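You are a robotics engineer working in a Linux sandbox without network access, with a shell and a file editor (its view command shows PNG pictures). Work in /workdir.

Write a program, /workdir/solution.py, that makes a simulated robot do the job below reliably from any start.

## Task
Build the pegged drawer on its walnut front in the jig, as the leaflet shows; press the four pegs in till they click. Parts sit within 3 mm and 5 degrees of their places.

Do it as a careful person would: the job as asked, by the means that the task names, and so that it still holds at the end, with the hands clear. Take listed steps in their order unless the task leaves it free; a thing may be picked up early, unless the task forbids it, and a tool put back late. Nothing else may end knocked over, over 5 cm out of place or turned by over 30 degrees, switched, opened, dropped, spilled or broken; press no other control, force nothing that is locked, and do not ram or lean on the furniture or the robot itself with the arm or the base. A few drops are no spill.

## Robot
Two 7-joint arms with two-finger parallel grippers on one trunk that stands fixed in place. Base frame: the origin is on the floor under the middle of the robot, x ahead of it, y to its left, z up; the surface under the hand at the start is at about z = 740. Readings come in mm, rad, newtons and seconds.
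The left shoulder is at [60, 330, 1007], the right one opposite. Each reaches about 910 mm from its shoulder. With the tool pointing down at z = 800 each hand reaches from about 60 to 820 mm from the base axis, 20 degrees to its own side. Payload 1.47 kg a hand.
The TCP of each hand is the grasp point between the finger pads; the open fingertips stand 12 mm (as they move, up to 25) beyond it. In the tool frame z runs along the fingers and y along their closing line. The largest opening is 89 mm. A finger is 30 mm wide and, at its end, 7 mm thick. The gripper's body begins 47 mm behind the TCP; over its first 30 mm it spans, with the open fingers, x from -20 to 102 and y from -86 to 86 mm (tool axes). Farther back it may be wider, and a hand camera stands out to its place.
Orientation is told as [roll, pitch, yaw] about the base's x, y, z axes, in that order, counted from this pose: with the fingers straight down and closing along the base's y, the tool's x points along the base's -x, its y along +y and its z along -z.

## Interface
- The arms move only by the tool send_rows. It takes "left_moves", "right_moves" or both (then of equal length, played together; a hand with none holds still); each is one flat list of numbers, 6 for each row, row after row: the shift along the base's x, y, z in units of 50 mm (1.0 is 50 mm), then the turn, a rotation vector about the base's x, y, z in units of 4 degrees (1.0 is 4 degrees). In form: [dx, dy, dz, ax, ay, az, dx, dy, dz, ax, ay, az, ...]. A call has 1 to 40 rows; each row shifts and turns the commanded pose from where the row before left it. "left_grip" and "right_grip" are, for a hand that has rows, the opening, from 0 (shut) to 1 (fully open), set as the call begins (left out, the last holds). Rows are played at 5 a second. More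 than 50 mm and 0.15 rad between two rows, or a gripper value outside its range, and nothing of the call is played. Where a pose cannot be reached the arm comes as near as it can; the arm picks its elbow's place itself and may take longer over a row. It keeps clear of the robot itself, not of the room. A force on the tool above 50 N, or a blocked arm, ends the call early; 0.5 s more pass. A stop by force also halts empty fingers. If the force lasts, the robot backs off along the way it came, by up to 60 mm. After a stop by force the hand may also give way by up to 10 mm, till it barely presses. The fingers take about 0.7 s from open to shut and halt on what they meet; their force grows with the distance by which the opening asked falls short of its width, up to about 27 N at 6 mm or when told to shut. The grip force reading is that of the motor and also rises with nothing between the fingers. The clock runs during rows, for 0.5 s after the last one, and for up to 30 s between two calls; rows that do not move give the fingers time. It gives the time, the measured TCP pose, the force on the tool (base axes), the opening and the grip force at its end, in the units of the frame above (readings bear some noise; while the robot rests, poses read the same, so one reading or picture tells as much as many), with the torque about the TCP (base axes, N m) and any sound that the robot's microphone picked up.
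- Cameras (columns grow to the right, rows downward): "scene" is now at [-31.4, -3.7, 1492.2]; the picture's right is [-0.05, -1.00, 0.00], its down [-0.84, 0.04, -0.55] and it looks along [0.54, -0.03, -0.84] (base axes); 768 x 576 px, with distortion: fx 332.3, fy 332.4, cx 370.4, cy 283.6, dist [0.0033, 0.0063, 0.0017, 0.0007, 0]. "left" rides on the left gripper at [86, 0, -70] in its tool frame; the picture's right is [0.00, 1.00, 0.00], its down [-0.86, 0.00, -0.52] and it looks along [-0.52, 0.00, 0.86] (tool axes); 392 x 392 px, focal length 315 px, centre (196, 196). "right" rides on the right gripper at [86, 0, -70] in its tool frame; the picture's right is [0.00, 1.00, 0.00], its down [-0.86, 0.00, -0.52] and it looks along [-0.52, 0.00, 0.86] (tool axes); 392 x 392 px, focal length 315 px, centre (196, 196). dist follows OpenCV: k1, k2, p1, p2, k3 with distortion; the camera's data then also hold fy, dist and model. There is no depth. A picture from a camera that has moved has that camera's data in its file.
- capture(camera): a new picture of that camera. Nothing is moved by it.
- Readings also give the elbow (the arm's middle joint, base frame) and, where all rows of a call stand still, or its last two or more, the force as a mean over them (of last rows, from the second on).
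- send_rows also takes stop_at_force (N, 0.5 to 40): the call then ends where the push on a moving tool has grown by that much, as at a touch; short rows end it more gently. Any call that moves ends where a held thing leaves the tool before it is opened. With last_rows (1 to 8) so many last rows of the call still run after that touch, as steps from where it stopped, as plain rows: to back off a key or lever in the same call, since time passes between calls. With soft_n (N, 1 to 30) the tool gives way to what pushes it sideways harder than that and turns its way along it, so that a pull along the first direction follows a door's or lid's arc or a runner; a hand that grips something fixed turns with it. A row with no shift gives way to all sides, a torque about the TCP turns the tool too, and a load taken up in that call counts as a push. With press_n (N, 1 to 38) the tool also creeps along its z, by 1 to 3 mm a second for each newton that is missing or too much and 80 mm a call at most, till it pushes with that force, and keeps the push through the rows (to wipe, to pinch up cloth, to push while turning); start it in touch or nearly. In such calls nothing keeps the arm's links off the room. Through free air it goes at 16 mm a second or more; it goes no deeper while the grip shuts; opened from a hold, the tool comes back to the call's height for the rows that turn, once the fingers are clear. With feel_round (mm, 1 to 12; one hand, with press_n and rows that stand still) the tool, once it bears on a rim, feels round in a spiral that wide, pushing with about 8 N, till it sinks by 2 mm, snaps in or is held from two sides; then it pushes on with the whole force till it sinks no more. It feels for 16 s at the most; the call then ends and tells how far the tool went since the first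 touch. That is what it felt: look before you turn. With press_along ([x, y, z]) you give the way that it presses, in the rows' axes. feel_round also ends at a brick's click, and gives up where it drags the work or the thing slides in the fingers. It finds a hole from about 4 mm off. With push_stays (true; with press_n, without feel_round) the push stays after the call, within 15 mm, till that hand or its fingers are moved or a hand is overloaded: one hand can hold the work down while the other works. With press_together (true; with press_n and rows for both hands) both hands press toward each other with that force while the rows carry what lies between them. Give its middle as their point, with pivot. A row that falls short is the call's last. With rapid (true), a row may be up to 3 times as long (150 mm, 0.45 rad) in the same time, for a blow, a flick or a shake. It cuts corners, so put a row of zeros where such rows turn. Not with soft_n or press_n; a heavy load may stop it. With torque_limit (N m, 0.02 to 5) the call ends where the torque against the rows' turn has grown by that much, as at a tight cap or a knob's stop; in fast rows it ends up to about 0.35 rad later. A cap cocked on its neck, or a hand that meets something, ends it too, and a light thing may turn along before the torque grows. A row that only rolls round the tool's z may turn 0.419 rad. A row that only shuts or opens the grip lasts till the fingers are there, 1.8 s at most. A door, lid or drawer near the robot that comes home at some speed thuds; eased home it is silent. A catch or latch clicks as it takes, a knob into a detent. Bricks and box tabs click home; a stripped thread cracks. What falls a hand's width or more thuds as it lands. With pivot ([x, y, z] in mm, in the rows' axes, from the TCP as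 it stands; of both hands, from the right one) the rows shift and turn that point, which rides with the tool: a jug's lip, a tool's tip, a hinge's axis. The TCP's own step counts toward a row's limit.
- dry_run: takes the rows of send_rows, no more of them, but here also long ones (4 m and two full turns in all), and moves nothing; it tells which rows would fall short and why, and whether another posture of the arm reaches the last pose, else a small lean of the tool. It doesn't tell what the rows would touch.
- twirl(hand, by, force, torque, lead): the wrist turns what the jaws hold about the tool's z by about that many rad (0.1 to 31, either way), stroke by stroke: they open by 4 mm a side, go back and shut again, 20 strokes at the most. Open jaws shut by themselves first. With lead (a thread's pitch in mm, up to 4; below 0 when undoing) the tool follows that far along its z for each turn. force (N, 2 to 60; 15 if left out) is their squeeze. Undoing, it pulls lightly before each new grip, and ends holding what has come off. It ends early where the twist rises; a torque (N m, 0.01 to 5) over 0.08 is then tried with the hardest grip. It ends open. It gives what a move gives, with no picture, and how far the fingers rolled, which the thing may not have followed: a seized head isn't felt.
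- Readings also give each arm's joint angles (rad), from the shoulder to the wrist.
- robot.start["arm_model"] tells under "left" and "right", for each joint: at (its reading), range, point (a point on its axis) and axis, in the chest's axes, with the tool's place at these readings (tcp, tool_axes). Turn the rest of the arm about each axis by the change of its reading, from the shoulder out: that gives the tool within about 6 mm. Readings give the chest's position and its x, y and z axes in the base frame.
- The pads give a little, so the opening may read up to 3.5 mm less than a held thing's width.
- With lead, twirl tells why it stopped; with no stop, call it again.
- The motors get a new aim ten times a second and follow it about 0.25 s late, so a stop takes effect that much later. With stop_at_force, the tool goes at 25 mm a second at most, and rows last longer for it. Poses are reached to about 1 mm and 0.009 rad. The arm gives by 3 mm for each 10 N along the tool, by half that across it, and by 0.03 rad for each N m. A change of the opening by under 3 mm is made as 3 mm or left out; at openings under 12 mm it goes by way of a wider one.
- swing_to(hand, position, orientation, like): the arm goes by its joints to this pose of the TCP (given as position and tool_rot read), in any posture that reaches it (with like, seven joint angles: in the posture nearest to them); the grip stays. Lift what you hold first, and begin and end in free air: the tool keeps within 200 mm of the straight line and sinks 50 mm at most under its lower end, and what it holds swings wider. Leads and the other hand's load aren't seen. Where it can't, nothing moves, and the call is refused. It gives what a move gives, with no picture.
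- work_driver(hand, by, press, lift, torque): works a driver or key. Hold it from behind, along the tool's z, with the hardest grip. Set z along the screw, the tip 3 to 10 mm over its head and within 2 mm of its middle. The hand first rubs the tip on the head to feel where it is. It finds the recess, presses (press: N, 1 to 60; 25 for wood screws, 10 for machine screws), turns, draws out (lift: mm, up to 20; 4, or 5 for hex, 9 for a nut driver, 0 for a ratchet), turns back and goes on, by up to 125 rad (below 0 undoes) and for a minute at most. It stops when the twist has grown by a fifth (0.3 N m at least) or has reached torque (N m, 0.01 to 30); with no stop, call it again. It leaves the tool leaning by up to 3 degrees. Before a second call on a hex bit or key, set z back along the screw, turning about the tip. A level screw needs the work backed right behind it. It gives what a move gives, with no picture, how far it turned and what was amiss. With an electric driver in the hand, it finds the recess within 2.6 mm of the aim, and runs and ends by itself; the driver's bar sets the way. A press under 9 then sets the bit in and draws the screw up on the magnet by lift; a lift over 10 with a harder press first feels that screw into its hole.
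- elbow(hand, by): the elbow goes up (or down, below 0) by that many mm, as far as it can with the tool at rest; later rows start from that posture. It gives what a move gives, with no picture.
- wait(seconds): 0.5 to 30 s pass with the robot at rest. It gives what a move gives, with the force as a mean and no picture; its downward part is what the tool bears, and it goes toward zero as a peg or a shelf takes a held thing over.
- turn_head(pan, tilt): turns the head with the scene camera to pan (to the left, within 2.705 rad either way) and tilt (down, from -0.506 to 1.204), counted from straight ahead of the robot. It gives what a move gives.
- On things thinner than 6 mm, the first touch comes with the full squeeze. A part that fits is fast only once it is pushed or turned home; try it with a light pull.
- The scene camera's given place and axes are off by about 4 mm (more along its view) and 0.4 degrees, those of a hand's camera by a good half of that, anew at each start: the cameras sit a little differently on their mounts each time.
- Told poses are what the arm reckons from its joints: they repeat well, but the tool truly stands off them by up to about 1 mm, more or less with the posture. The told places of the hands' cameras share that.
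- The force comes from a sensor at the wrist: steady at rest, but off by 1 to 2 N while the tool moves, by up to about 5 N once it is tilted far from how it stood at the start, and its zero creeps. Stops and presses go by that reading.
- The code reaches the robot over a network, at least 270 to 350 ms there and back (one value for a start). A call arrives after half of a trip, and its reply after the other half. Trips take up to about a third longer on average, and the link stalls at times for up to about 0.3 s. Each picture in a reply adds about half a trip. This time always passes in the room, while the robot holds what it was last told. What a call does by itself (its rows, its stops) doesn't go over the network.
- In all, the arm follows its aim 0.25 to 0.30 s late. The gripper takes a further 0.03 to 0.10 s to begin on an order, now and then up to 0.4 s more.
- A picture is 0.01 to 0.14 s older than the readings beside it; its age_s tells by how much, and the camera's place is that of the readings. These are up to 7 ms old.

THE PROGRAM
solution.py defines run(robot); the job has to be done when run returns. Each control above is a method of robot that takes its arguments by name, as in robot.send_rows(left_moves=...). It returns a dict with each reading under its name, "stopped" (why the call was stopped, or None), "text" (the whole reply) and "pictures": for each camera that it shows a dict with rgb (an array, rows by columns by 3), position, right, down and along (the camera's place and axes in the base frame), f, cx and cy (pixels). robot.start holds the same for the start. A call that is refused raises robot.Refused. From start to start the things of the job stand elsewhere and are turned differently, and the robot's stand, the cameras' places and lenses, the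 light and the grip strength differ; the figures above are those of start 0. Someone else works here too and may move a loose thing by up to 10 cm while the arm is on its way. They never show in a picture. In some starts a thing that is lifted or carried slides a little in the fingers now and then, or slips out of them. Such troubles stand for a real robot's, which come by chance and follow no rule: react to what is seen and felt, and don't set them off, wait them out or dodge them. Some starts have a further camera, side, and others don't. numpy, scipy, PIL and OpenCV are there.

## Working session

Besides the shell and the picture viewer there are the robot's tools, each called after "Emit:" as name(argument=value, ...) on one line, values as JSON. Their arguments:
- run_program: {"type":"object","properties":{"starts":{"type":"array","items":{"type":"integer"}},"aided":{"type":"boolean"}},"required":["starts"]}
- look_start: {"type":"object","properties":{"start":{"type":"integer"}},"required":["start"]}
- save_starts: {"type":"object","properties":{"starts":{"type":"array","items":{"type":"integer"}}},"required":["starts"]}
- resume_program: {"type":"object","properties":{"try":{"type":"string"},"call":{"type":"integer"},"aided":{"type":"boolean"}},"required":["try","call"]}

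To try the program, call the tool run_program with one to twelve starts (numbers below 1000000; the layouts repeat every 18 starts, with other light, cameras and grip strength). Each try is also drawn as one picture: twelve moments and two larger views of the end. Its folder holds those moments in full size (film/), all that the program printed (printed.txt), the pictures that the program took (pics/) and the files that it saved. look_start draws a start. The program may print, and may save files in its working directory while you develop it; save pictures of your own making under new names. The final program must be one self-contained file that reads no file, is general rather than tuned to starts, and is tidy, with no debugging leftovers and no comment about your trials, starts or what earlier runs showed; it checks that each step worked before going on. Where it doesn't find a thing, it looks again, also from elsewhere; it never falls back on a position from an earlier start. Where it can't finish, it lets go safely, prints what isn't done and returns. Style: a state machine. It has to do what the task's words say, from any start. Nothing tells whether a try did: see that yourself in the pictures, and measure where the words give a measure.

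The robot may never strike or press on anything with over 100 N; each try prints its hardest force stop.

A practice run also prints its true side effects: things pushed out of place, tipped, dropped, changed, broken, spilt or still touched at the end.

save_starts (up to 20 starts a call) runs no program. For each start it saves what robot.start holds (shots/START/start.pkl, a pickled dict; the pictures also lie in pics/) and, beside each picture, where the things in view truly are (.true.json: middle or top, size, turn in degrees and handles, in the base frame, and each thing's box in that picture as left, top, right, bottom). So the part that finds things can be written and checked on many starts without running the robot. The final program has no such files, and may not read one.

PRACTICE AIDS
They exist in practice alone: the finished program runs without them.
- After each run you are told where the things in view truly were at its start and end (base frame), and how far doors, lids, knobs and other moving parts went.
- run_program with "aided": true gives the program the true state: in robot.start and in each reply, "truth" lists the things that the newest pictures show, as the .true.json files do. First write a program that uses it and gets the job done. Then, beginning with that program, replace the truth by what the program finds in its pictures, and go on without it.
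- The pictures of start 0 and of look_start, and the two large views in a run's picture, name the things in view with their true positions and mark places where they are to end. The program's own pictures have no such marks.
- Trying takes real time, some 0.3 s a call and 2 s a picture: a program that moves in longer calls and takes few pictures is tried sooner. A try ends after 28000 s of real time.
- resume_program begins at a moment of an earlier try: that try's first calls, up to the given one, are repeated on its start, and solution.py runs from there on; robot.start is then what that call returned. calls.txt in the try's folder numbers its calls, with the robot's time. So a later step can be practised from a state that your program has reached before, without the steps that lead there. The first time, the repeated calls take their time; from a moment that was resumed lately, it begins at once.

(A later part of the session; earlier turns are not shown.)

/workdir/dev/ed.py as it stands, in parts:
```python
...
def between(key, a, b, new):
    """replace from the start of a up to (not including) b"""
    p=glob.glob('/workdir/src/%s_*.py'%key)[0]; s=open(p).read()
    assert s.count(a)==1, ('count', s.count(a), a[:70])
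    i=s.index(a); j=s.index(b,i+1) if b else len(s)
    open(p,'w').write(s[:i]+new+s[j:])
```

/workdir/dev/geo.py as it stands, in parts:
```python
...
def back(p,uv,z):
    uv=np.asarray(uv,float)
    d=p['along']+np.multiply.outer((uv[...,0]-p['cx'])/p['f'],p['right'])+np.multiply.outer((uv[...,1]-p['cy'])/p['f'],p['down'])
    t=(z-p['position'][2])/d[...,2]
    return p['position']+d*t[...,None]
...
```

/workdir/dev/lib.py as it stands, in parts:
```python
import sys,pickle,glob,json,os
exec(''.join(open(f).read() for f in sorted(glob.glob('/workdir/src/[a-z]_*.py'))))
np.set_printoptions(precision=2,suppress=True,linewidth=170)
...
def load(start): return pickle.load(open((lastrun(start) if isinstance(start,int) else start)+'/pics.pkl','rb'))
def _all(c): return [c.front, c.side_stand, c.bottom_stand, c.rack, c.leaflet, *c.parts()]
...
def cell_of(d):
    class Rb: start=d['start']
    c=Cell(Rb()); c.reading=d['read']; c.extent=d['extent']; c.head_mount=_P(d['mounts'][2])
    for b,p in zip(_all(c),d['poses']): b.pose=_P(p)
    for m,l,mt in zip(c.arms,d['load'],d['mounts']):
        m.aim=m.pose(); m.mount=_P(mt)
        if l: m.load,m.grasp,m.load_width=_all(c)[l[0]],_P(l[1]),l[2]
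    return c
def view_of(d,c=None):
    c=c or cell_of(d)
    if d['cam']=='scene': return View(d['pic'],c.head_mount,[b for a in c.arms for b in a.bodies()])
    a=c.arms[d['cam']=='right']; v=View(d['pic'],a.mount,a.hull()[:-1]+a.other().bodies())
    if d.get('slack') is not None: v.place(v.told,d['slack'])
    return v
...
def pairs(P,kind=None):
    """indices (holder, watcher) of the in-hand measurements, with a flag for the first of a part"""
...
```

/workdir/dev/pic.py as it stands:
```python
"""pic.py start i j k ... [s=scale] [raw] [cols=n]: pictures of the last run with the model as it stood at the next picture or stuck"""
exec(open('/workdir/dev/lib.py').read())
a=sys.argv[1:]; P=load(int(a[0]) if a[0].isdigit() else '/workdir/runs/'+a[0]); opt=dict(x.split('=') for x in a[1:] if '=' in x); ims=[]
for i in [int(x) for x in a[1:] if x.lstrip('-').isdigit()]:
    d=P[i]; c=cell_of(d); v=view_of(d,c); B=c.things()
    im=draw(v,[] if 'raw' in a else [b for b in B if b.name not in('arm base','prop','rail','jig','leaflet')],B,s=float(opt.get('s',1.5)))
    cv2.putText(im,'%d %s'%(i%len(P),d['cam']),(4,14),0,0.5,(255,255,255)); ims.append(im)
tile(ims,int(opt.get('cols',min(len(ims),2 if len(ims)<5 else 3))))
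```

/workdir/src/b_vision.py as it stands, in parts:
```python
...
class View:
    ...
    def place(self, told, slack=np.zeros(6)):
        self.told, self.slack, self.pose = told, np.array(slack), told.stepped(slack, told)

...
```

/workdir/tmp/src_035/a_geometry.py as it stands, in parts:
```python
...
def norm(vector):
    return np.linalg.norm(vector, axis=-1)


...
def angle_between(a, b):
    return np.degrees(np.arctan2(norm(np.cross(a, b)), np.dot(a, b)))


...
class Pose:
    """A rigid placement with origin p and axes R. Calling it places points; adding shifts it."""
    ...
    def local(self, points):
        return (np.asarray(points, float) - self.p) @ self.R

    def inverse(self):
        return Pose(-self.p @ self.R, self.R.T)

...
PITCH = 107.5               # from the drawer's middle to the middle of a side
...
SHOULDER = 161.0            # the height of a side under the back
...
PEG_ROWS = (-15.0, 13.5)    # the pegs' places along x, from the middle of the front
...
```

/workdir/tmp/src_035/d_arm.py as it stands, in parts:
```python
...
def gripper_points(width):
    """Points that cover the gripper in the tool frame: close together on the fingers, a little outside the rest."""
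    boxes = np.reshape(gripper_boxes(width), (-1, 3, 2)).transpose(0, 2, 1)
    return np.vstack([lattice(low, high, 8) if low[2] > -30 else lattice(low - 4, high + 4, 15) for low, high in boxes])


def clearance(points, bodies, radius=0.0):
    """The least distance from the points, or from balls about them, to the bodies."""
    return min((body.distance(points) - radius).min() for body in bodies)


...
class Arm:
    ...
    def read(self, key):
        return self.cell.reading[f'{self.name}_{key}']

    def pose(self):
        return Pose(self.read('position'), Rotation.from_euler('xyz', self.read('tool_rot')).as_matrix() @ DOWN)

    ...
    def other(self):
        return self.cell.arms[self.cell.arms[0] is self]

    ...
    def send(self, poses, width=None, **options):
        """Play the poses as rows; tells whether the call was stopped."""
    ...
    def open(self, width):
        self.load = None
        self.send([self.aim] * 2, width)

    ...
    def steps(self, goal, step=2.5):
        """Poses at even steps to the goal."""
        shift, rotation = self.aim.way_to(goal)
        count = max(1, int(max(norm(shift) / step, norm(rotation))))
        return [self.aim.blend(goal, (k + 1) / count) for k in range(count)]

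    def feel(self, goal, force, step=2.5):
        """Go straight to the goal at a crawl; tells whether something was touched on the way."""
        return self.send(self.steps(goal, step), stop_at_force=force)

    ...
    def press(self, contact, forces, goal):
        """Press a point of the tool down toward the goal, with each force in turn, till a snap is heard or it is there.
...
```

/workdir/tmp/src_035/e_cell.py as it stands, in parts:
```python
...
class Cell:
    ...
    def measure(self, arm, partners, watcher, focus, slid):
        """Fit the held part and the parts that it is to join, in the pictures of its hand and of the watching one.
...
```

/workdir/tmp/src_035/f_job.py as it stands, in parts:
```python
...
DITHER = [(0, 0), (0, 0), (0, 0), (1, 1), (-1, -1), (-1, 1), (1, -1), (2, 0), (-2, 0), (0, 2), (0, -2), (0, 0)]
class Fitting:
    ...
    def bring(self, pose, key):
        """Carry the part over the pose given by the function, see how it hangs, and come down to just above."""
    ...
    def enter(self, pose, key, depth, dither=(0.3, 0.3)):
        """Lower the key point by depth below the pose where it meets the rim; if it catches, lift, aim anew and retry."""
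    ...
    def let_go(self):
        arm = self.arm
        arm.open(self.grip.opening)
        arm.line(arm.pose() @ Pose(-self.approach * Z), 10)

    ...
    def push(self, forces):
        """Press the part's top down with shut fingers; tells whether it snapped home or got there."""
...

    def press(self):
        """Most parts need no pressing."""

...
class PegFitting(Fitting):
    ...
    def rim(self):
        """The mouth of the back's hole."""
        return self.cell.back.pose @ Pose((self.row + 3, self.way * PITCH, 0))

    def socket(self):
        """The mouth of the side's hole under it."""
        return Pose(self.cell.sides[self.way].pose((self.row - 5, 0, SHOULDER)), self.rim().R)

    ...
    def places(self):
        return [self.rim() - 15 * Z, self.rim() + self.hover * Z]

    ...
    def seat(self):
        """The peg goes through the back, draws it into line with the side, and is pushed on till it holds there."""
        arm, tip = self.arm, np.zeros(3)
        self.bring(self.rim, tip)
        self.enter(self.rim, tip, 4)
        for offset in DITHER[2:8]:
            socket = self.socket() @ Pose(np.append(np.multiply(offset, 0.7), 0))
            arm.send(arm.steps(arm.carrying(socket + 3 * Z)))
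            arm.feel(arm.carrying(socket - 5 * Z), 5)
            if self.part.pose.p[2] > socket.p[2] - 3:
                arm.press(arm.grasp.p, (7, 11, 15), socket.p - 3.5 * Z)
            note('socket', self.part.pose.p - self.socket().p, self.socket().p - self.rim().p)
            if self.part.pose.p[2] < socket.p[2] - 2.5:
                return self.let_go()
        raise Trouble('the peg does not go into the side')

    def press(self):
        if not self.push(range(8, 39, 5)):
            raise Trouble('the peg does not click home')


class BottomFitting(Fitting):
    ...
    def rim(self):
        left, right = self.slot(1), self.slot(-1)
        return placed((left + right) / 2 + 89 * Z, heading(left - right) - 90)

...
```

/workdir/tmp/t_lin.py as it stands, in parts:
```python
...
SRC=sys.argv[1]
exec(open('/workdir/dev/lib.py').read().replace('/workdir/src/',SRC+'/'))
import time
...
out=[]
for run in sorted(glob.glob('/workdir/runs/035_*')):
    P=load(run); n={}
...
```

View /workdir/tmp/m.png

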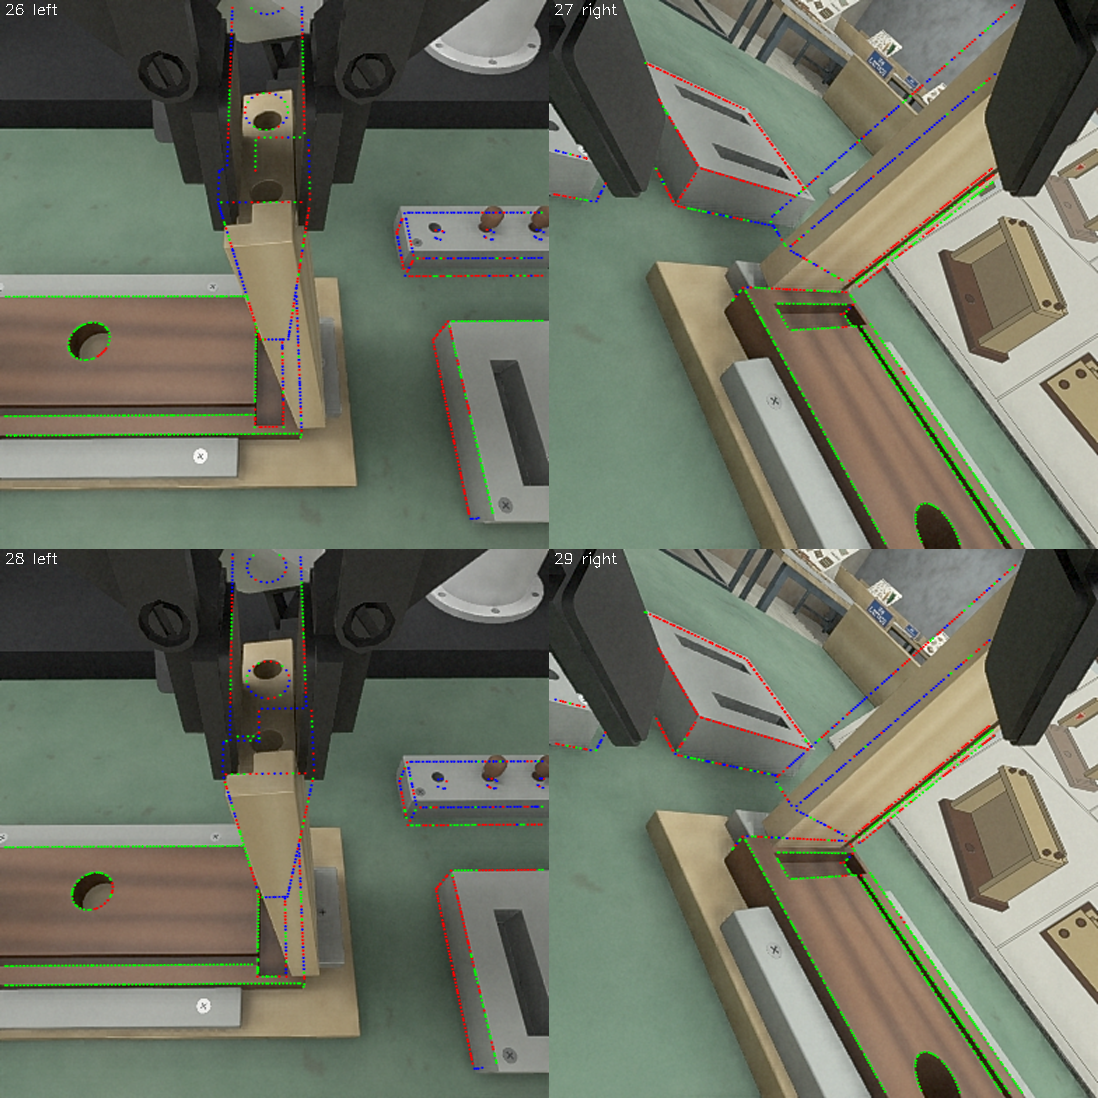

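```bash
cd /workdir && cat dev/log.sh; grep -n "plan left side left 1.44" -A42 runs/035_start25/log.txt | cut -c1-200; python3 dev/pic.py 5 27 28 29 30 s=1.3 cols=2
```

```text
#!/bin/bash
# log.sh start [all|pattern]: the last log of that start
d=$(ls -d /workdir/runs/*_start$1 | tail -1); echo $d
if [ -z "$2" ]; then grep -v "^  " $d/log.txt; else grep -E "$2" $d/log.txt; fi | cut -c1-${W:-200} | sed 's/  */ /g; s/\[ /[/g'
122:plan left side left 1.44 [  0.     0.   145.61 180.    -0.     0.  ]
123-  send r t=223.6 p=[ 369.7 -216.4 1070.1] tilt=[ 26.2 -15. ] yaw=60.0 F=[-0.3, -0.6, 0.9] w=88.7 q=[ 0.1 -0.8  0.   2.5  0.5  1.1  2. ]  
124-  swing r t=229.6 p=[ 333.9   96.9 1070.4] tilt=[  0.  -30.2] yaw=35.2 F=[-0.6, 0.1, 0.0] w=88.7 q=[ 1.  -0.1  0.2  2.  -0.5  1.1 -2.4]  
125-  send r t=232.7 p=[333.8  96.1 861. ] tilt=[ -0.3 -45. ] yaw=59.7 F=[-0.8, 0.1, -0.1] w=88.7 q=[ 1.2  0.2  0.1  2.3 -1.2  0.8 -2. ]  
126-  send l t=234.7 p=[ 402.5  281.3 1070.7] tilt=[ -6.8 -12.4] yaw=40.0 F=[0.4, 0.1, 0.6] w=88.7 q=[ 0.1 -0.6  0.   2.4  0.1  1.2 -2.4]  
127-  swing l t=238.6 p=[ 464.2  313.4 1070.1] tilt=[-0.   0.4] yaw=-179.1 F=[0.4, 0.3, 0.6] w=88.7 q=[ 0.  -0.2  0.   2.   0.   1.4  0. ]  
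128-  send l t=240.9 p=[464.  313.5 946.9] tilt=[-0.   0.4] yaw=-179.2 F=[0.3, 0.0, 1.0] w=34.9 q=[ 0.  -0.2  0.   2.3  0.   1.   0. ]  
129-  pic 25 left t=241
130-refit left side [464.53 314.28 745.54  -0.09   0.09   0.2 ] 0.95 238
131-credible left side 0.95 238 1.00 0.00
132-  send l t=242.6 p=[465.2 314.7 946. ] tilt=[ 0.  -0.1] yaw=-179.9 F=[0.4, 0.1, 0.7] w=34.9 q=[ 0.  -0.2  0.   2.3  0.   1.   0. ]  
133-  send l t=246.2 p=[464.3 314.5 890.7] tilt=[ 0.  -0.2] yaw=-179.9 F=[0.6, 0.1, 0.7] w=34.9 q=[ 0.  -0.1  0.   2.4  0.   0.8  0. ]  
134-  send l t=247.9 p=[464.3 314.5 891. ] tilt=[ 0.  -0.2] yaw=-179.9 F=[0.5, 0.4, 0.7] w=14.8 q=[ 0.  -0.1  0.   2.4  0.   0.8  0. ]  
135-  send l t=251.1 p=[464.6 314.3 946. ] tilt=[ 0.  -0.2] yaw=-179.9 F=[0.3, 0.1, -0.5] w=14.8 q=[ 0.  -0.2  0.   2.3  0.   1.   0. ]  
136-  send l t=255.4 p=[434.5 107.  946.6] tilt=[ 0.4 -0.2] yaw=179.5 F=[1.3, 2.1, 1.6] w=15.6 q=[ 0.2 -0.1  0.3  2.2  0.   1.   0.5]  
137-  pic 26 left t=255
138-  pic 27 right t=255
139-measure left side [413.03 109.15 803.54   0.8    7.61  -0.01] 2 in hand moved [-22.36   0.96   2.45   0.37   7.79   0.46]
140-credible left side 0.44 603 0.85 0.13
141-measure left side [397.05 109.73 806.17   1.1   15.3   -0.51] 3 in hand moved [-38.34   1.42   5.13   0.63  15.47  -0.07]
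142-credible left side 0.40 611 0.90 0.10
143-TROUBLE cannot see how the left side sits in the fingers
144-  send l t=267.6 p=[434.3 106.9 965.8] tilt=[-0.2 -0.1] yaw=179.6 F=[0.3, 0.2, -0.3] w=15.6 q=[ 0.2 -0.1  0.3  2.2  0.   1.1  0.5]  
145-  send l t=269.1 p=[434.7 106.6 946.9] tilt=[-0.1 -0.1] yaw=179.6 F=[0.7, 0.3, 3.0] w=15.6 q=[ 0.2 -0.1  0.3  2.2  0.   1.   0.5]  
146-  pic 28 left t=269
147-  pic 29 right t=269
148-measure left side [417.   108.41 802.27   0.64   6.05   0.15] 2 in hand moved [-18.45   1.98   0.87   0.74   6.17   0.53]
149-credible left side 0.43 614 0.86 0.10
150-measure left side [400.64 107.56 803.79   0.38  15.02   0.34] 3 in hand moved [-34.8    1.02   2.42   0.45  15.14   0.73]
151-credible left side 0.47 623 0.90 0.09
152-  send l t=282.1 p=[431.  104.1 945.3] tilt=[ -0.7 -15.1] yaw=179.2 F=[-4.6, -0.3, 17.0] w=16.3 q=[ 0.2 -0.3  0.4  2.4 -0.1  0.7  0.6]  
153-  send l t=283.8 p=[431.6 104.2 944.1] tilt=[ -0.6 -15.9] yaw=178.8 F=[-7.2, -0.9, 29.1] w=16.3 q=[ 0.2 -0.3  0.4  2.4 -0.1  0.7  0.6]  
154-TROUBLE the left hand did not reach its place
155-  send l t=285.7 p=[430.  109.8 944.6] tilt=[ -0.3 -15. ] yaw=178.9 F=[0.3, 0.0, -0.5] w=15.6 q=[ 0.2 -0.3  0.4  2.4 -0.1  0.7  0.6]  
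156-  send l t=287.2 p=[431.7 106.5 948.3] tilt=[ -0.7 -15.1] yaw=179.5 F=[0.5, 0.3, -0.4] w=15.1 q=[ 0.2 -0.3  0.4  2.4 -0.1  0.7  0.6]  
157-  pic 30 left t=287
158-  pic 31 right t=287
159-measure left side [430.95 108.91 777.56   1.12   2.17  -0.87] 2 in hand moved [ -4.72   2.95 -23.69   1.33   2.1   -1.07]
160-credible left side 0.68 602 0.95 0.01
161-  send l t=291.0 p=[429.9 107.1 959.8] tilt=[ -1.6 -17.5] yaw=-179.3 F=[0.1, 0.4, -0.6] w=15.1 q=[ 0.2 -0.3  0.4  2.5 -0.1  0.7  0.6]  
162-  send l t=293.1 p=[430.5 107.2 946. ] tilt=[ -1.6 -17.5] yaw=-179.4 F=[0.5, 0.5, -0.7] w=15.1 q=[ 0.2 -0.3  0.4  2.5 -0.1  0.7  0.6]  
163-  pic 32 left t=293
164-  pic 33 right t=293
```

View /workdir/tmp/m.png

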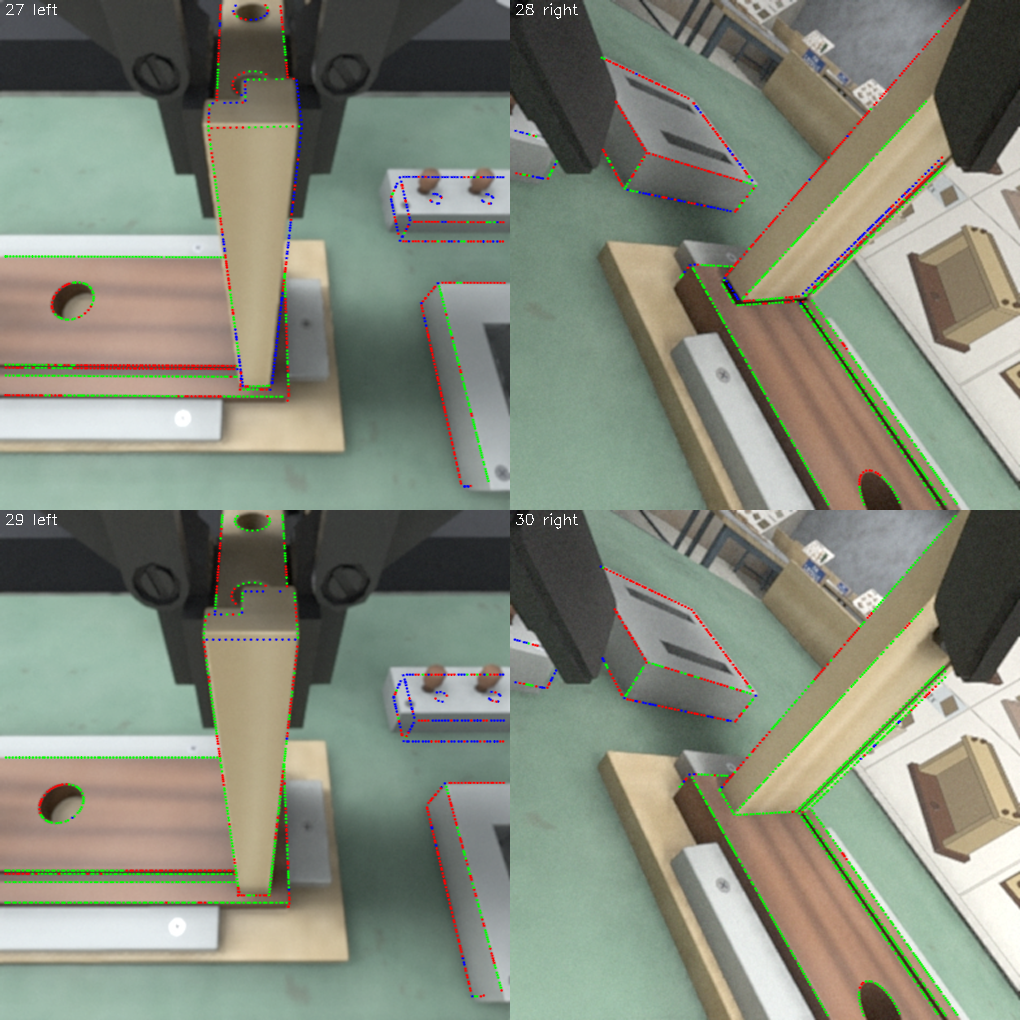

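```bash
cd /workdir && cat > tmp/t_lin3.py <<'EOF'
"""replay chains of peg measurements; the lateral miss when in the hole"""
import sys
SRC=sys.argv[1]
exec(open('/workdir/dev/lib.py').read().replace('/workdir/src/',SRC+'/'))
last={}
def note(*a):
    if a[0]=='measure': last['m']=a
    if a[0]=='credible': last['c']=a
out=[]
for run in sorted(glob.glob('/workdir/runs/035_*')):
    P=load(run); grasp=None; chain=[]
    for i,w,first in pairs(P,lambda k:k>=9):
        d=P[i]; c=cell_of(d); a=c.arms[d['cam']=='right']; part=a.load; k=_all(c).index(part)
        vs=[view_of(P[j],c) for j in (i,w) if j is not None]
        tool=a.pose()
        if first:
            for v in vs: v.place(v.told)
            chain=[]
        else:
            a.grasp=grasp
            for v,s in zip(vs,slack): v.place(v.told,s)
        prior=tool@a.grasp; part.pose=prior
        a.look=lambda:vs[0]; o=a.other(); o.look=lambda:vs[-1]
        partners=[c.front,*c.sides.values(),c.back]
        try: c.measure(a,partners,o if w is not None else None,prior.p,first)
        except Trouble: print('TROUBLE',run,i)
        grasp=a.grasp; slack=[v.slack for v in vs]
        l=c.back.pose.local(part.pose.p); holes=np.array([(r+3,y*PITCH,0) for r in PEG_ROWS for y in(1,-1)])
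        m=l-holes[norm(holes-l).argmin()]; chain.append(tool.inverse()@part.pose)
        if m[2]<-2: out.append(np.r_[m,last['c'][2],(chain[0].inverse()@chain[-1]).p,(chain[1].inverse()@chain[-1]).p,angle_between(chain[1].R[:,2],chain[-1].R[:,2])])
out=np.array(out); print(SRC,len(out),'rms',np.sqrt((out**2).mean(0)),'\n   median',np.median(abs(out),0),'\n   max',abs(out).max(0))
EOF
(OMP_NUM_THREADS=1 timeout 550 python3 tmp/t_lin3.py /workdir/tmp/src_035 > tmp/o1.txt 2>&1 &
OMP_NUM_THREADS=1 timeout 550 python3 tmp/t_lin3.py /workdir/src > tmp/o2.txt 2>&1 ; wait); cat tmp/o1.txt tmp/o2.txt; for s in runs/035_*; do grep -A1 "^measure" $s/log.txt | grep "^credible" | grep -v peg | awk -v s=$s '{n=NF; if ($(n-3)<0.72) print s,$0}'; done
```

```text
/workdir/tmp/src_035 48 rms [0.82 1.52 4.39 0.78 0.61 0.59 0.62 0.56 0.52 0.53 1.42] 
   median [0.34 0.26 4.43 0.77 0.33 0.26 0.39 0.17 0.18 0.33 0.68] 
   max [ 3.78 10.13  5.51  0.93  1.9   2.77  1.5   1.82  2.45  1.63  5.66]
/workdir/src 48 rms [0.6  0.41 4.41 0.79 0.73 1.67 0.77 0.56 1.68 0.75 3.31] 
   median [0.34 0.21 4.46 0.81 0.35 0.28 0.37 0.25 0.13 0.24 0.57] 
   max [ 2.34  1.38  5.62  0.92  3.18 11.04  3.74  2.77 11.49  3.85 22.21]
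runs/035_start25 credible left side 0.44 603 0.85 0.13
runs/035_start25 credible left side 0.40 611 0.90 0.10
runs/035_start25 credible left side 0.43 614 0.86 0.10
runs/035_start25 credible left side 0.47 623 0.90 0.09
runs/035_start25 credible left side 0.68 602 0.95 0.01
runs/035_start25 credible left side 0.67 617 0.97 0.00
runs/035_start5 credible left side 0.49 722 1.00 0.00
```

```bash
cd /workdir && grep -h "^calibrated" runs/035_*/log.txt | sed 's/  */ /g' ; W=170 dev/log.sh 5 | sed -n 1,75p | grep -v "^credible\|^lies\|^refit back"
```

```text
calibrated left [480.44 -49.79 769.8 0.01 0.02 0.1 ] [ 0.27 -0.17 0.92 -0.11 0.04 0.13] 0.92
calibrated right [479.71 -49.74 769.9 -0. 0.01 0.19] [ 0.32 -2.3 0.76 -0.32 0.02 0.05] 0.91
calibrated left [ 579.64 -199.54 769.52 0. 0. 0.23] [-1.21 0.01 -2.35 -0.08 -0.06 0.06] 0.95
calibrated right [ 580.3 -199.82 770.1 0. 0.02 -0.18] [-1.53 -0.69 0.88 0.19 0.14 0.24] 0.97
calibrated left [579.48 -51.25 770.27 0. 0.01 -0.09] [-1.07 -1.59 -3.53 -0.12 -0.17 0.04] 0.94
calibrated right [579.7 -49.25 770.38 0. 0.02 -0.32] [-0.52 -0.88 3.34 -0.15 0.09 -0.09] 0.98
calibrated left [480.73 -49.33 770.45 0.01 0.01 0.03] [-0.54 -1.3 0.17 -0.3 -0.01 0.02] 0.90
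calibrated right [480.22 -50.7 770.32 -0.01 0.01 -0.09] [-0.32 0.14 3.9 -0.12 -0. -0.1 ] 0.93
calibrated left [578.68 -99.86 769.86 0.02 -0. -0.06] [ 0.62 -1.65 -2.64 -0.11 0.06 -0.15] 0.94
calibrated right [580.31 -99.25 770.63 0.02 0.01 -0.11] [ 0.31 0.44 0.59 -0.35 0. 0.14] 0.96
calibrated left [580.12 -50.26 769.63 0.02 0.01 -0.34] [ 0.17 -0.69 -0.98 -0.27 -0.15 -0.15] 0.91
calibrated right [580.31 -49.66 770.56 0.05 0.01 -0.64] [-0.05 -2.71 4.92 0.05 -0.28 0.05] 0.97
calibrated left [528.49 100.12 769.42 -0.01 0.02 0.08] [-0.53 -3.37 0.72 0.03 0.22 -0.35] 0.96
calibrated right [530.17 100.26 770.7 -0.01 0.01 -0.09] [ 0.04 -3.1 3.07 -0.34 -0.04 0.18] 0.95
calibrated left [430.29 -0.44 770.56 0.01 0.02 -0.11] [-1.3 -0.4 -0.75 -0.12 -0.18 -0.09] 0.92
calibrated right [429.43 -1.08 770.19 -0.02 0.02 -0.02] [ 0.11 -1.43 -3.35 -0.08 0.26 -0.02] 0.93
calibrated left [479.88 -0.18 769.74 -0.02 0.01 0.15] [ 0.9 0.05 0.81 -0.09 -0.12 0.04] 0.89
calibrated right [479.76 -0.11 770. -0.04 0. 0.19] [ 1.43 -1.58 -4.43 -0.36 0.12 -0.11] 0.94
calibrated left [ 480.31 -101.2 769.92 -0.02 0.01 -0.16] [-0.51 0.51 0.32 -0.25 0.16 0.01] 0.87
calibrated right [ 479.62 -100.35 770.39 -0.06 0.02 0.04] [ 1.68 -2.22 4.34 -0.14 0.32 0.11] 0.86
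calibrated left [431.7 49.63 770.46 0.01 -0.01 0.24] [ 0.9 1.16 5.84 -0.25 -0.01 -0.04] 0.91
calibrated right [430.08 49.66 770.61 0.01 -0.01 -0.01] [ 0.62 -0.89 -1.43 -0.37 0.08 0.17] 0.89
calibrated left [479.41 0.64 770.01 0.01 -0.01 -0.03] [-1.07 1.94 3.47 -0.02 0.06 0.13] 0.89
calibrated right [480.85 -0.28 770.75 -0.01 -0.02 -0.02] [-0.29 0.48 4.65 -0.24 0.08 0.28] 0.93
/workdir/runs/035_start5
spot jig [490.02 -113.85 740. 0. 0. 0. ] 0.75
spot bottom stand [535.02 -428.85 740. 0. 0. 0. ] 0.91
spot side stand [525.02 171.15 740. 0. 0. -5. ] 0.89
spot leaflet [670.02 -63.85 740. 0. 0. -6. ] 0.85
spot rack [390.02 176.15 740. 0. 0. 0. ] 0.83
refit leaflet [714.47 -53.57 740.08 2.24 29.97 -8.44] 0.85 190
calibrated left [480.31 -101.2 769.92 -0.02 0.01 -0.16] [-0.51 0.51 0.32 -0.25 0.16 0.01] 0.87
calibrated right [479.62 -100.35 770.39 -0.06 0.02 0.04] [1.68 -2.22 4.34 -0.14 0.32 0.11] 0.86
head [-9.75 3.2 0.36 -0.05 -0.03 -0.05]
refit bottom stand [527.31 -410.48 740. 0. 0. 0.02] 0.58 239
blob back [441.1 -520.65 740. ]
refit side stand [514.32 178.42 740.01 0. -0. -0.04] 0.81 236
refit right side [513.55 144.31 746.12 0. 0.03 -0.33] 0.84 221
plan right side left 3.29 [-2.09 0. 147.84 179.32 -0. 15.69]
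refit right side [515.24 143.43 745.85 -0.15 -0.12 0.11] 0.84 228
measure right side [485.17 -208.01 797.53 0.13 -0.29 -0.01] 2 in hand moved [1.03 -0.1 -2.82 -0.09 -0.21 0.16]
measure right side [485.06 -208.28 774.1 0.09 -0.36 -0.33] 1 in hand moved [-0.51 -0.65 -0.33 -0.05 -0.07 0.07]
measure right side [484.84 -207.97 760.58 0.12 -0.03 0.05] 1 in hand moved [0.34 0.48 -0.21 0.15 -0.07 -0.12]
side [-0.01 0.31 -0.58 0.12 -0.03 0.1 ]
in place right side [175] [-0.01 0.47 -0.26 0.06 -0.07 0.04]
refit side stand [514.27 178.08 740.01 -0. -0. 0.04] 0.75 247
refit left side [513.49 213.22 746.14 -0.07 -0.05 -0.45] 0.82 191
plan left side left 1.89 [0. 0. 145.61 180. -0. 0. ]
refit left side [515.82 213.14 745.8 -0.24 -0.21 0.31] 0.88 242
measure left side [484.27 6.53 801.46 0.1 0.33 0.06] 2 in hand moved [-0.61 -0.06 0.36 -0.02 0.33 0.09]
measure left side [484.53 6.95 773.53 0.2 -0.1 1.61] 1 in hand moved [-0.66 -1.27 -0.92 -0.01 -0.03 1.48]
felt stopped in row 2 (left hand): it sank and bears again, or is held from two sides; the commanded pose is now the measured one
measure left side [484.52 6.85 760.83 0.01 -0.16 -0.03] 1 in hand moved [0.81 0.09 0.69 -0.19 0.06 -1.29]
side [-0.55 0.13 -0.32 0.01 -0.16 0.02]
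in place left side [233] [0.33 0.48 -0.11 0.12 0. -0.25]
plan back right 5.54 [0. 12.17 8.98 123.4 -123.4 8.09]
measure back [475.67 -101.22 970.64 -2.37 -0.34 -0.1 ] 2 in hand moved [0.8 -1.42 -0.15 -0.36 -0.05 -0.16]
measure back [474.74 -99.13 944.79 -2.28 -0.35 -0.12] 1 in hand moved [0. 0.17 0.46 0.1 -0.12 0. ]
measure back [474.93 -100.2 936.77 -1.82 0.1 -0.1 ] 1 in hand moved [0.07 -0.03 -0.78 -0.06 -0. 0.02]
enter back [0.11 0.1 -3.62] [0.7, 0.5, -1.2]
measure back [474.64 -101.2 933.97 -0. -0.01 0.22] 1 in hand moved [-0.18 -1.12 0.93 0.04 -0.12 -0.02]
second end [-2.11 -0.32 -2.96] [-2.74 -0.72 -3.06] [0.6, 0.4, -1.4]
measure back [477.25 -99.84 931.88 0.01 -0.23 0.1 ] 1 in hand moved [0. 0.46 -0.09 0.01 -0.05 -0.02]
gap -0.37 0.30
```

```bash
cd /workdir && for s in 9 14 20 22; do echo start $s; grep -E "^socket|^press|^pushed|^enter peg|TROUBLE" runs/035_start$s/log.txt | sed 's/  */ /g; s/\[ /[/g' | awk '/^press/{printf "%s:%s ",$2,$(NF-1); next} {print}' | cut -c1-190; done
```

```text
start 9
enter peg [0.43 -0.17 -3.51] [-0.6, -0.5, -0.3]
7:1.98 11:-4.52 3:-4.61 2:-4.61 socket [-0.15 -0.32 -8.11] [1.21 0.01 -9.98]
8:13.24 13:12.54 18:11.64 23:2.74 15:2.14 7:2.24 2:2.34 pushed peg True -0.66
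enter peg [-0.85 0.2 -6.01] [-0.6, -0.6, -0.2]
7:0.60 11:-5.40 3:-5.70 2:-5.70 socket [0.14 -0.08 -9.2 ] [-0.81 0.29 -10.52]
8:12.10 13:11.61 18:10.41 23:1.31 15:1.31 7:1.40 2:1.50 pushed peg True -1.50
enter peg [0.12 -0.11 -4.33] [-0.1, 0.1, -0.4]
7:3.02 11:-2.27 3:-2.18 2:-2.29 socket [-0.57 -0.03 -5.79] [0.58 -0.08 -10.48]
8:13.11 13:12.12 18:10.92 23:1.92 15:1.92 7:2.01 2:2.11 pushed peg True -0.89
enter peg [-0.13 0.97 -4.66] [0.2, -0.4, -0.1]
7:0.96 11:1.06 15:-0.93 7:-1.68 2:-1.74 socket [0.09 -0.13 -5.24] [-0.1 0.44 -10.18]
8:12.11 13:8.61 18:1.71 10:1.81 2:2.01 pushed peg True -0.99
6:1.13 11:1.13 3:1.33 2:1.43 pushed bottom False -1.57
start 14
enter peg [1.18 0.08 -4.1 ] [-0.1, 0.2, 0.1]
socket [0.55 0.11 -3.15] [0.3 -0.33 -9.77]
8:12.67 13:8.88 18:2.28 10:2.37 2:2.57 pushed peg True -0.43
enter peg [0.3 0.18 -4.68] [-0.2, 0.1, 0.1]
socket [0.09 0.28 -3.4 ] [0.36 -0.05 -9.98]
8:13.06 13:11.36 18:2.66 10:2.66 2:2.76 pushed peg True -0.24
enter peg [0.83 0.24 -4.19] [-0.2, 0.3, 0.1]
7:1.00 11:-3.30 3:-3.30 2:-3.30 socket [0.01 0.26 -6.8 ] [0.5 0.05 -10.19]
8:13.18 13:12.58 18:11.28 23:2.28 15:2.18 7:2.28 2:2.38 pushed peg True -0.62
enter peg [-0.15 -0.34 -4.14] [-0.4, 0.8, -0.3]
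7:2.67 11:-3.21 3:-3.02 2:-2.94 socket [0.27 0.14 -6.44] [-0.02 -0.24 -10.06]
8:13.48 13:12.78 18:11.78 23:2.68 15:2.68 7:2.78 2:2.68 pushed peg True -0.32
6:1.90 11:1.80 3:1.90 2:2.00 pushed bottom False -1.00
start 20
enter peg [0.56 0.45 -4.48] [-0.2, -0.1, 0.2]
7:-1.79 2:-1.72 socket [0.13 -0.1 -5.22] [-0.34 0.67 -10.48]
8:12.83 13:11.34 18:2.54 10:2.53 2:2.73 pushed peg True -0.27
enter peg [0.03 0.19 -5.29] [0.7, 0.0, 0.1]
7:-1.83 2:-1.95 socket [0.32 -0.38 -5.45] [-0.1 0.05 -10.41]
8:11.77 13:10.87 18:1.17 10:1.27 2:1.67 pushed peg True -1.33
enter peg [-0.07 0.13 -4.37] [0.2, 0.1, 0.1]
7:-2.17 2:-2.18 socket [-0.51 -0.06 -5.68] [-0.38 0.15 -10.76]
8:12.15 13:7.86 18:2.06 10:2.16 2:2.55 pushed peg True -0.45
enter peg [-0.1 0.36 -3.77] [-0.3, -0.1, 0.0]
7:0.39 11:0.08 15:-0.19 7:-0.24 2:-0.23 socket [0.27 0.78 -3.73] [-0.22 -0.15 -10.11]
8:12.89 13:11.39 18:10.39 23:1.19 15:1.29 7:1.39 2:1.58 pushed peg True -1.42
6:2.31 11:2.41 3:2.51 2:2.61 pushed bottom False -0.39
start 22
enter peg [-0.5 0.46 -4.28] [0.0, 0.2, 0.1]
7:-2.96 2:-2.96 socket [-0.09 -0.11 -6.46] [1.5 -0.3 -10.22]
8:11.48 13:7.88 18:1.48 10:1.58 2:1.78 pushed peg True -1.22
enter peg [-1.04 -0.52 -5.14] [-0.1, 0.4, -0.1]
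7:-2.59 2:-2.59 socket [-0.48 -0.3 -6.09] [0.65 0.08 -9.75]
8:12.86 13:11.76 18:6.06 23:1.86 15:1.96 7:2.06 2:2.26 pushed peg True -0.74
enter peg [-0.19 -0.35 -4.64] [0.3, 0.6, 0.0]
7:-1.47 2:-1.47 socket [-0.76 -0.53 -4.97] [0.6 0.15 -10.08]
8:12.40 13:11.40 18:3.10 23:1.40 15:1.50 7:1.70 2:1.80 pushed peg True -1.20
enter peg [-0.37 0.66 -4.99] [-0.9, -0.6, -0.5]
7:3.73 11:3.47 15:3.38 7:3.48 2:3.55 socket [0.35 0.11 0.05] [-0.3 0.84 -10.63]
7:3.65 11:3.59 15:3.51 7:3.50 2:3.69 socket [0.36 0.46 0.19] [-0.3 0.84 -10.63]
7:3.67 11:3.36 15:3.33 7:3.43 2:3.49 socket [-0.29 0.1 -0.01] [-0.3 0.84 -10.63]
7:3.63 11:3.65 15:3.56 7:3.59 2:3.87 socket [-0.84 0.45 0.38] [-0.3 0.84 -10.63]
7:3.71 11:3.64 15:3.54 7:3.58 2:3.70 socket [-0.03 0.12 0.2 ] [-0.3 0.84 -10.63]
7:3.57 11:3.49 15:3.43 7:3.45 2:3.49 socket [1.13 -0.2 -0.02] [-0.3 0.84 -10.63]
TROUBLE the peg does not go into the side
enter peg [-0.27 0.54 -4.47] [-1.2, -0.5, -0.3]
7:3.79 11:3.68 15:3.58 7:3.72 2:3.97 socket [-0.19 -0.15 0.47] [-0.4 0.61 -10.41]
7:3.58 11:3.62 15:3.49 7:3.63 2:3.76 socket [-0.05 0.76 0.26] [-0.4 0.61 -10.41]
7:3.82 11:3.73 15:3.72 7:3.82 2:3.89 socket [-0.84 -0.1 0.39] [-0.4 0.61 -10.41]
7:3.76 11:3.67 15:3.61 7:3.76 2:3.88 socket [-0.29 1.06 0.39] [-0.4 0.61 -10.41]
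7:3.93 11:3.83 15:3.75 7:3.65 2:3.84 socket [0.18 -1.07 0.33] [-0.4 0.61 -10.41]
7:3.80 11:3.74 15:3.47 7:3.75 2:3.84 socket [-0.08 0.27 0.33] [-0.4 0.61 -10.41]
TROUBLE the peg does not go into the side
enter peg [-0.42 0.79 -4.33] [-0.9, -0.7, 0.1]
7:3.66 11:3.70 15:3.69 7:3.67 2:3.74 socket [-0.14 0.2 0.24] [-0.26 0.85 -10.42]
7:3.51 11:3.45 15:3.39 7:3.41 2:3.58 socket [-0.16 0.59 0.08] [-0.26 0.85 -10.42]
7:3.65 11:3.64 15:3.49 7:3.51 2:3.79 socket [-0.81 -0.21 0.3 ] [-0.26 0.85 -10.42]
7:3.71 11:3.56 15:3.61 7:3.65 2:3.67 socket [-0.94 0.66 0.18] [-0.26 0.85 -10.42]
7:3.66 11:3.60 15:3.51 7:3.64 2:3.72 socket [-0.12 -0.35 0.22] [-0.26 0.85 -10.42]
7:3.71 11:3.58 15:3.72 7:3.76 2:3.83 socket [1.28 -0.03 0.32] [-0.26 0.85 -10.42]
TROUBLE the peg does not go into the side
enter peg [-0.5 0.05 -3.86] [-0.3, -0.4, 0.3]
7:-2.77 2:-2.51 socket [-0.59 -0.53 -6.01] [-0.15 -0.13 -10.15]
8:12.44 13:10.94 18:3.04 10:2.14 2:2.14 pushed peg True -0.86
6:2.95 11:2.85 3:2.85 2:2.85 pushed bottom False -0.15
```

```bash
cd /workdir && python3 - <<'EOF'
import sys; sys.path.insert(0,'/workdir/dev'); from ed import *
between('f','''        """The peg goes through the back, draws it into line''','''    def press(self):
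        if not self.push(range''','''        """The peg goes through the back, draws it into line with the side, and is pushed on till it holds there."""
        arm, tip = self.arm, np.zeros(3)
        self.bring(self.rim, tip)
        self.enter(self.rim, tip, 4)
        socket = self.socket()
        meeting = arm.aim + np.append((socket - self.rim().p)[:2], socket[2] - self.part.pose.p[2])
        depth = min(5, clearance(arm.pose()(gripper_points(arm.load_width)), self.partners()) + socket[2] - self.part.pose.p[2] - 1)
        for offset in DITHER[2:8]:
            aside = np.append(np.multiply(offset, 0.7), 0)
            arm.send(arm.steps(meeting + aside + min(3, 2 - depth) * Z if depth < 0 else meeting + aside + 3 * Z))
            arm.feel(meeting + aside - depth * Z, 5)
            if depth > 4 and self.part.pose.p[2] > socket[2] - 4:
                arm.press(arm.grasp.p, (7, 11, 15), self.part.pose.p * (1, 1, 0) + (socket[2] - 4) * Z)
            note('socket', self.part.pose.p - socket, socket - self.rim().p, depth)
            if depth <= 4 or self.part.pose.p[2] < socket[2] - 3:
                break
        self.let_go()

''')
rep('f','''arm.send(arm.steps(meeting + aside + min(3, 2 - depth) * Z if depth < 0 else meeting + aside + 3 * Z))''','''arm.send(arm.steps(meeting + aside + max(3, -depth) * Z))''')
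rep('f','''        return Pose(self.cell.sides[self.way].pose((self.row - 5, 0, SHOULDER)), self.rim().R)''','''        return self.cell.sides[self.way].pose((self.row - 5, 0, SHOULDER))''')
rep('f','''        return [self.rim() - 15 * Z, self.rim() + self.hover * Z]''','''        return [self.rim() - 11 * Z, self.rim() + self.hover * Z]''')
EOF
grep -n "plan peg" runs/035_*/log.txt | sed 's/  */ /g' | awk '{print $1,$4,$5,$6,$7,$8,$9,$10,$11,$12}' | grep -v "0\. 0\. 5" | head -30
```

```text
runs/035_start12/log.txt:495:plan 4.97 [ -3.5 -0. 54. 0. 165. 0. ]
runs/035_start14/log.txt:463:plan 5.98 [ 17.16 -8.2 35. -21.35 -94.24 -19.23] 
runs/035_start14/log.txt:464:plan 11.26 [ 0. 20.63 43.45 107.91 107.91 -32.99] 
runs/035_start14/log.txt:465:plan 12.01 [ 0. 20.63 43.45 107.91 107.91 -32.99] 
runs/035_start14/log.txt:466:plan 10.82 [ 0. 22.12 40.73 101.5 101.5 -41.01] 
runs/035_start14/log.txt:467:plan 10.20 [ 0. 20.63 43.45 107.91 107.91 -32.99] 
runs/035_start14/log.txt:468:plan 10.88 [ -0. 20.63 43.45 107.91 107.91 -32.99] 
runs/035_start14/log.txt:469:plan 10.10 [ 0. 20.63 43.45 107.91 107.91 -32.99] 
runs/035_start14/log.txt:470:plan 9.91 [ 0. 22.12 40.73 101.5 101.5 -41.01] 
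runs/035_start14/log.txt:471:plan 9.69 [ 0. 20.63 43.45 107.91 107.91 -32.99] 
runs/035_start14/log.txt:472:plan 13.06 [ 0. 20.63 43.45 107.91 107.91 -32.99] 
runs/035_start14/log.txt:473:plan 10.31 [ 0. 20.63 43.45 107.91 107.91 -32.99] 
runs/035_start14/log.txt:474:plan 10.32 [ -0. 20.63 43.45 107.91 107.91 -32.99] 
runs/035_start14/log.txt:475:plan 11.59 [ -0. 22.12 40.73 101.5 101.5 -41.01] 
runs/035_start14/log.txt:476:plan 10.85 [ 0. 22.12 40.73 101.5 101.5 -41.01] 
runs/035_start14/log.txt:477:plan 9.82 [ 0. 20.63 43.45 107.91 107.91 -32.99] 
runs/035_start14/log.txt:478:plan 9.55 [ 0. 20.63 43.45 107.91 107.91 -32.99] 
runs/035_start14/log.txt:479:plan 9.94 [ 0. 20.63 43.45 107.91 107.91 -32.99] 
runs/035_start14/log.txt:480:plan 10.02 [ -0. 20.63 43.45 107.91 107.91 -32.99] 
runs/035_start14/log.txt:481:plan 12.95 [ 0. 22.12 40.73 101.5 101.5 -41.01] 
runs/035_start14/log.txt:482:plan 11.11 [ 0. 22.12 40.73 101.5 101.5 -41.01] 
runs/035_start14/log.txt:483:plan 10.25 [ 0. 20.63 43.45 107.91 107.91 -32.99] 
runs/035_start14/log.txt:484:plan 10.00 [ 0. 20.63 43.45 107.91 107.91 -32.99] 
runs/035_start14/log.txt:485:plan 11.21 [ 0. 22.12 40.73 101.5 101.5 -41.01] 
runs/035_start14/log.txt:486:plan 11.50 [ 0. 22.12 40.73 101.5 101.5 -41.01] 
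runs/035_start14/log.txt:487:plan 11.53 [ -0. 22.12 40.73 101.5 101.5 -41.01] 
runs/035_start14/log.txt:488:plan 11.03 [ 0. 22.12 40.73 101.5 101.5 -41.01] 
runs/035_start14/log.txt:489:plan 10.99 [ 0. 20.63 43.45 107.91 107.91 -32.99] 
runs/035_start14/log.txt:490:plan 10.99 [ 0. 20.63 43.45 107.91 107.91 -32.99] 
runs/035_start14/log.txt:491:plan 10.92 [ 0. 22.12 40.73 101.5 101.5 -41.01] 
```

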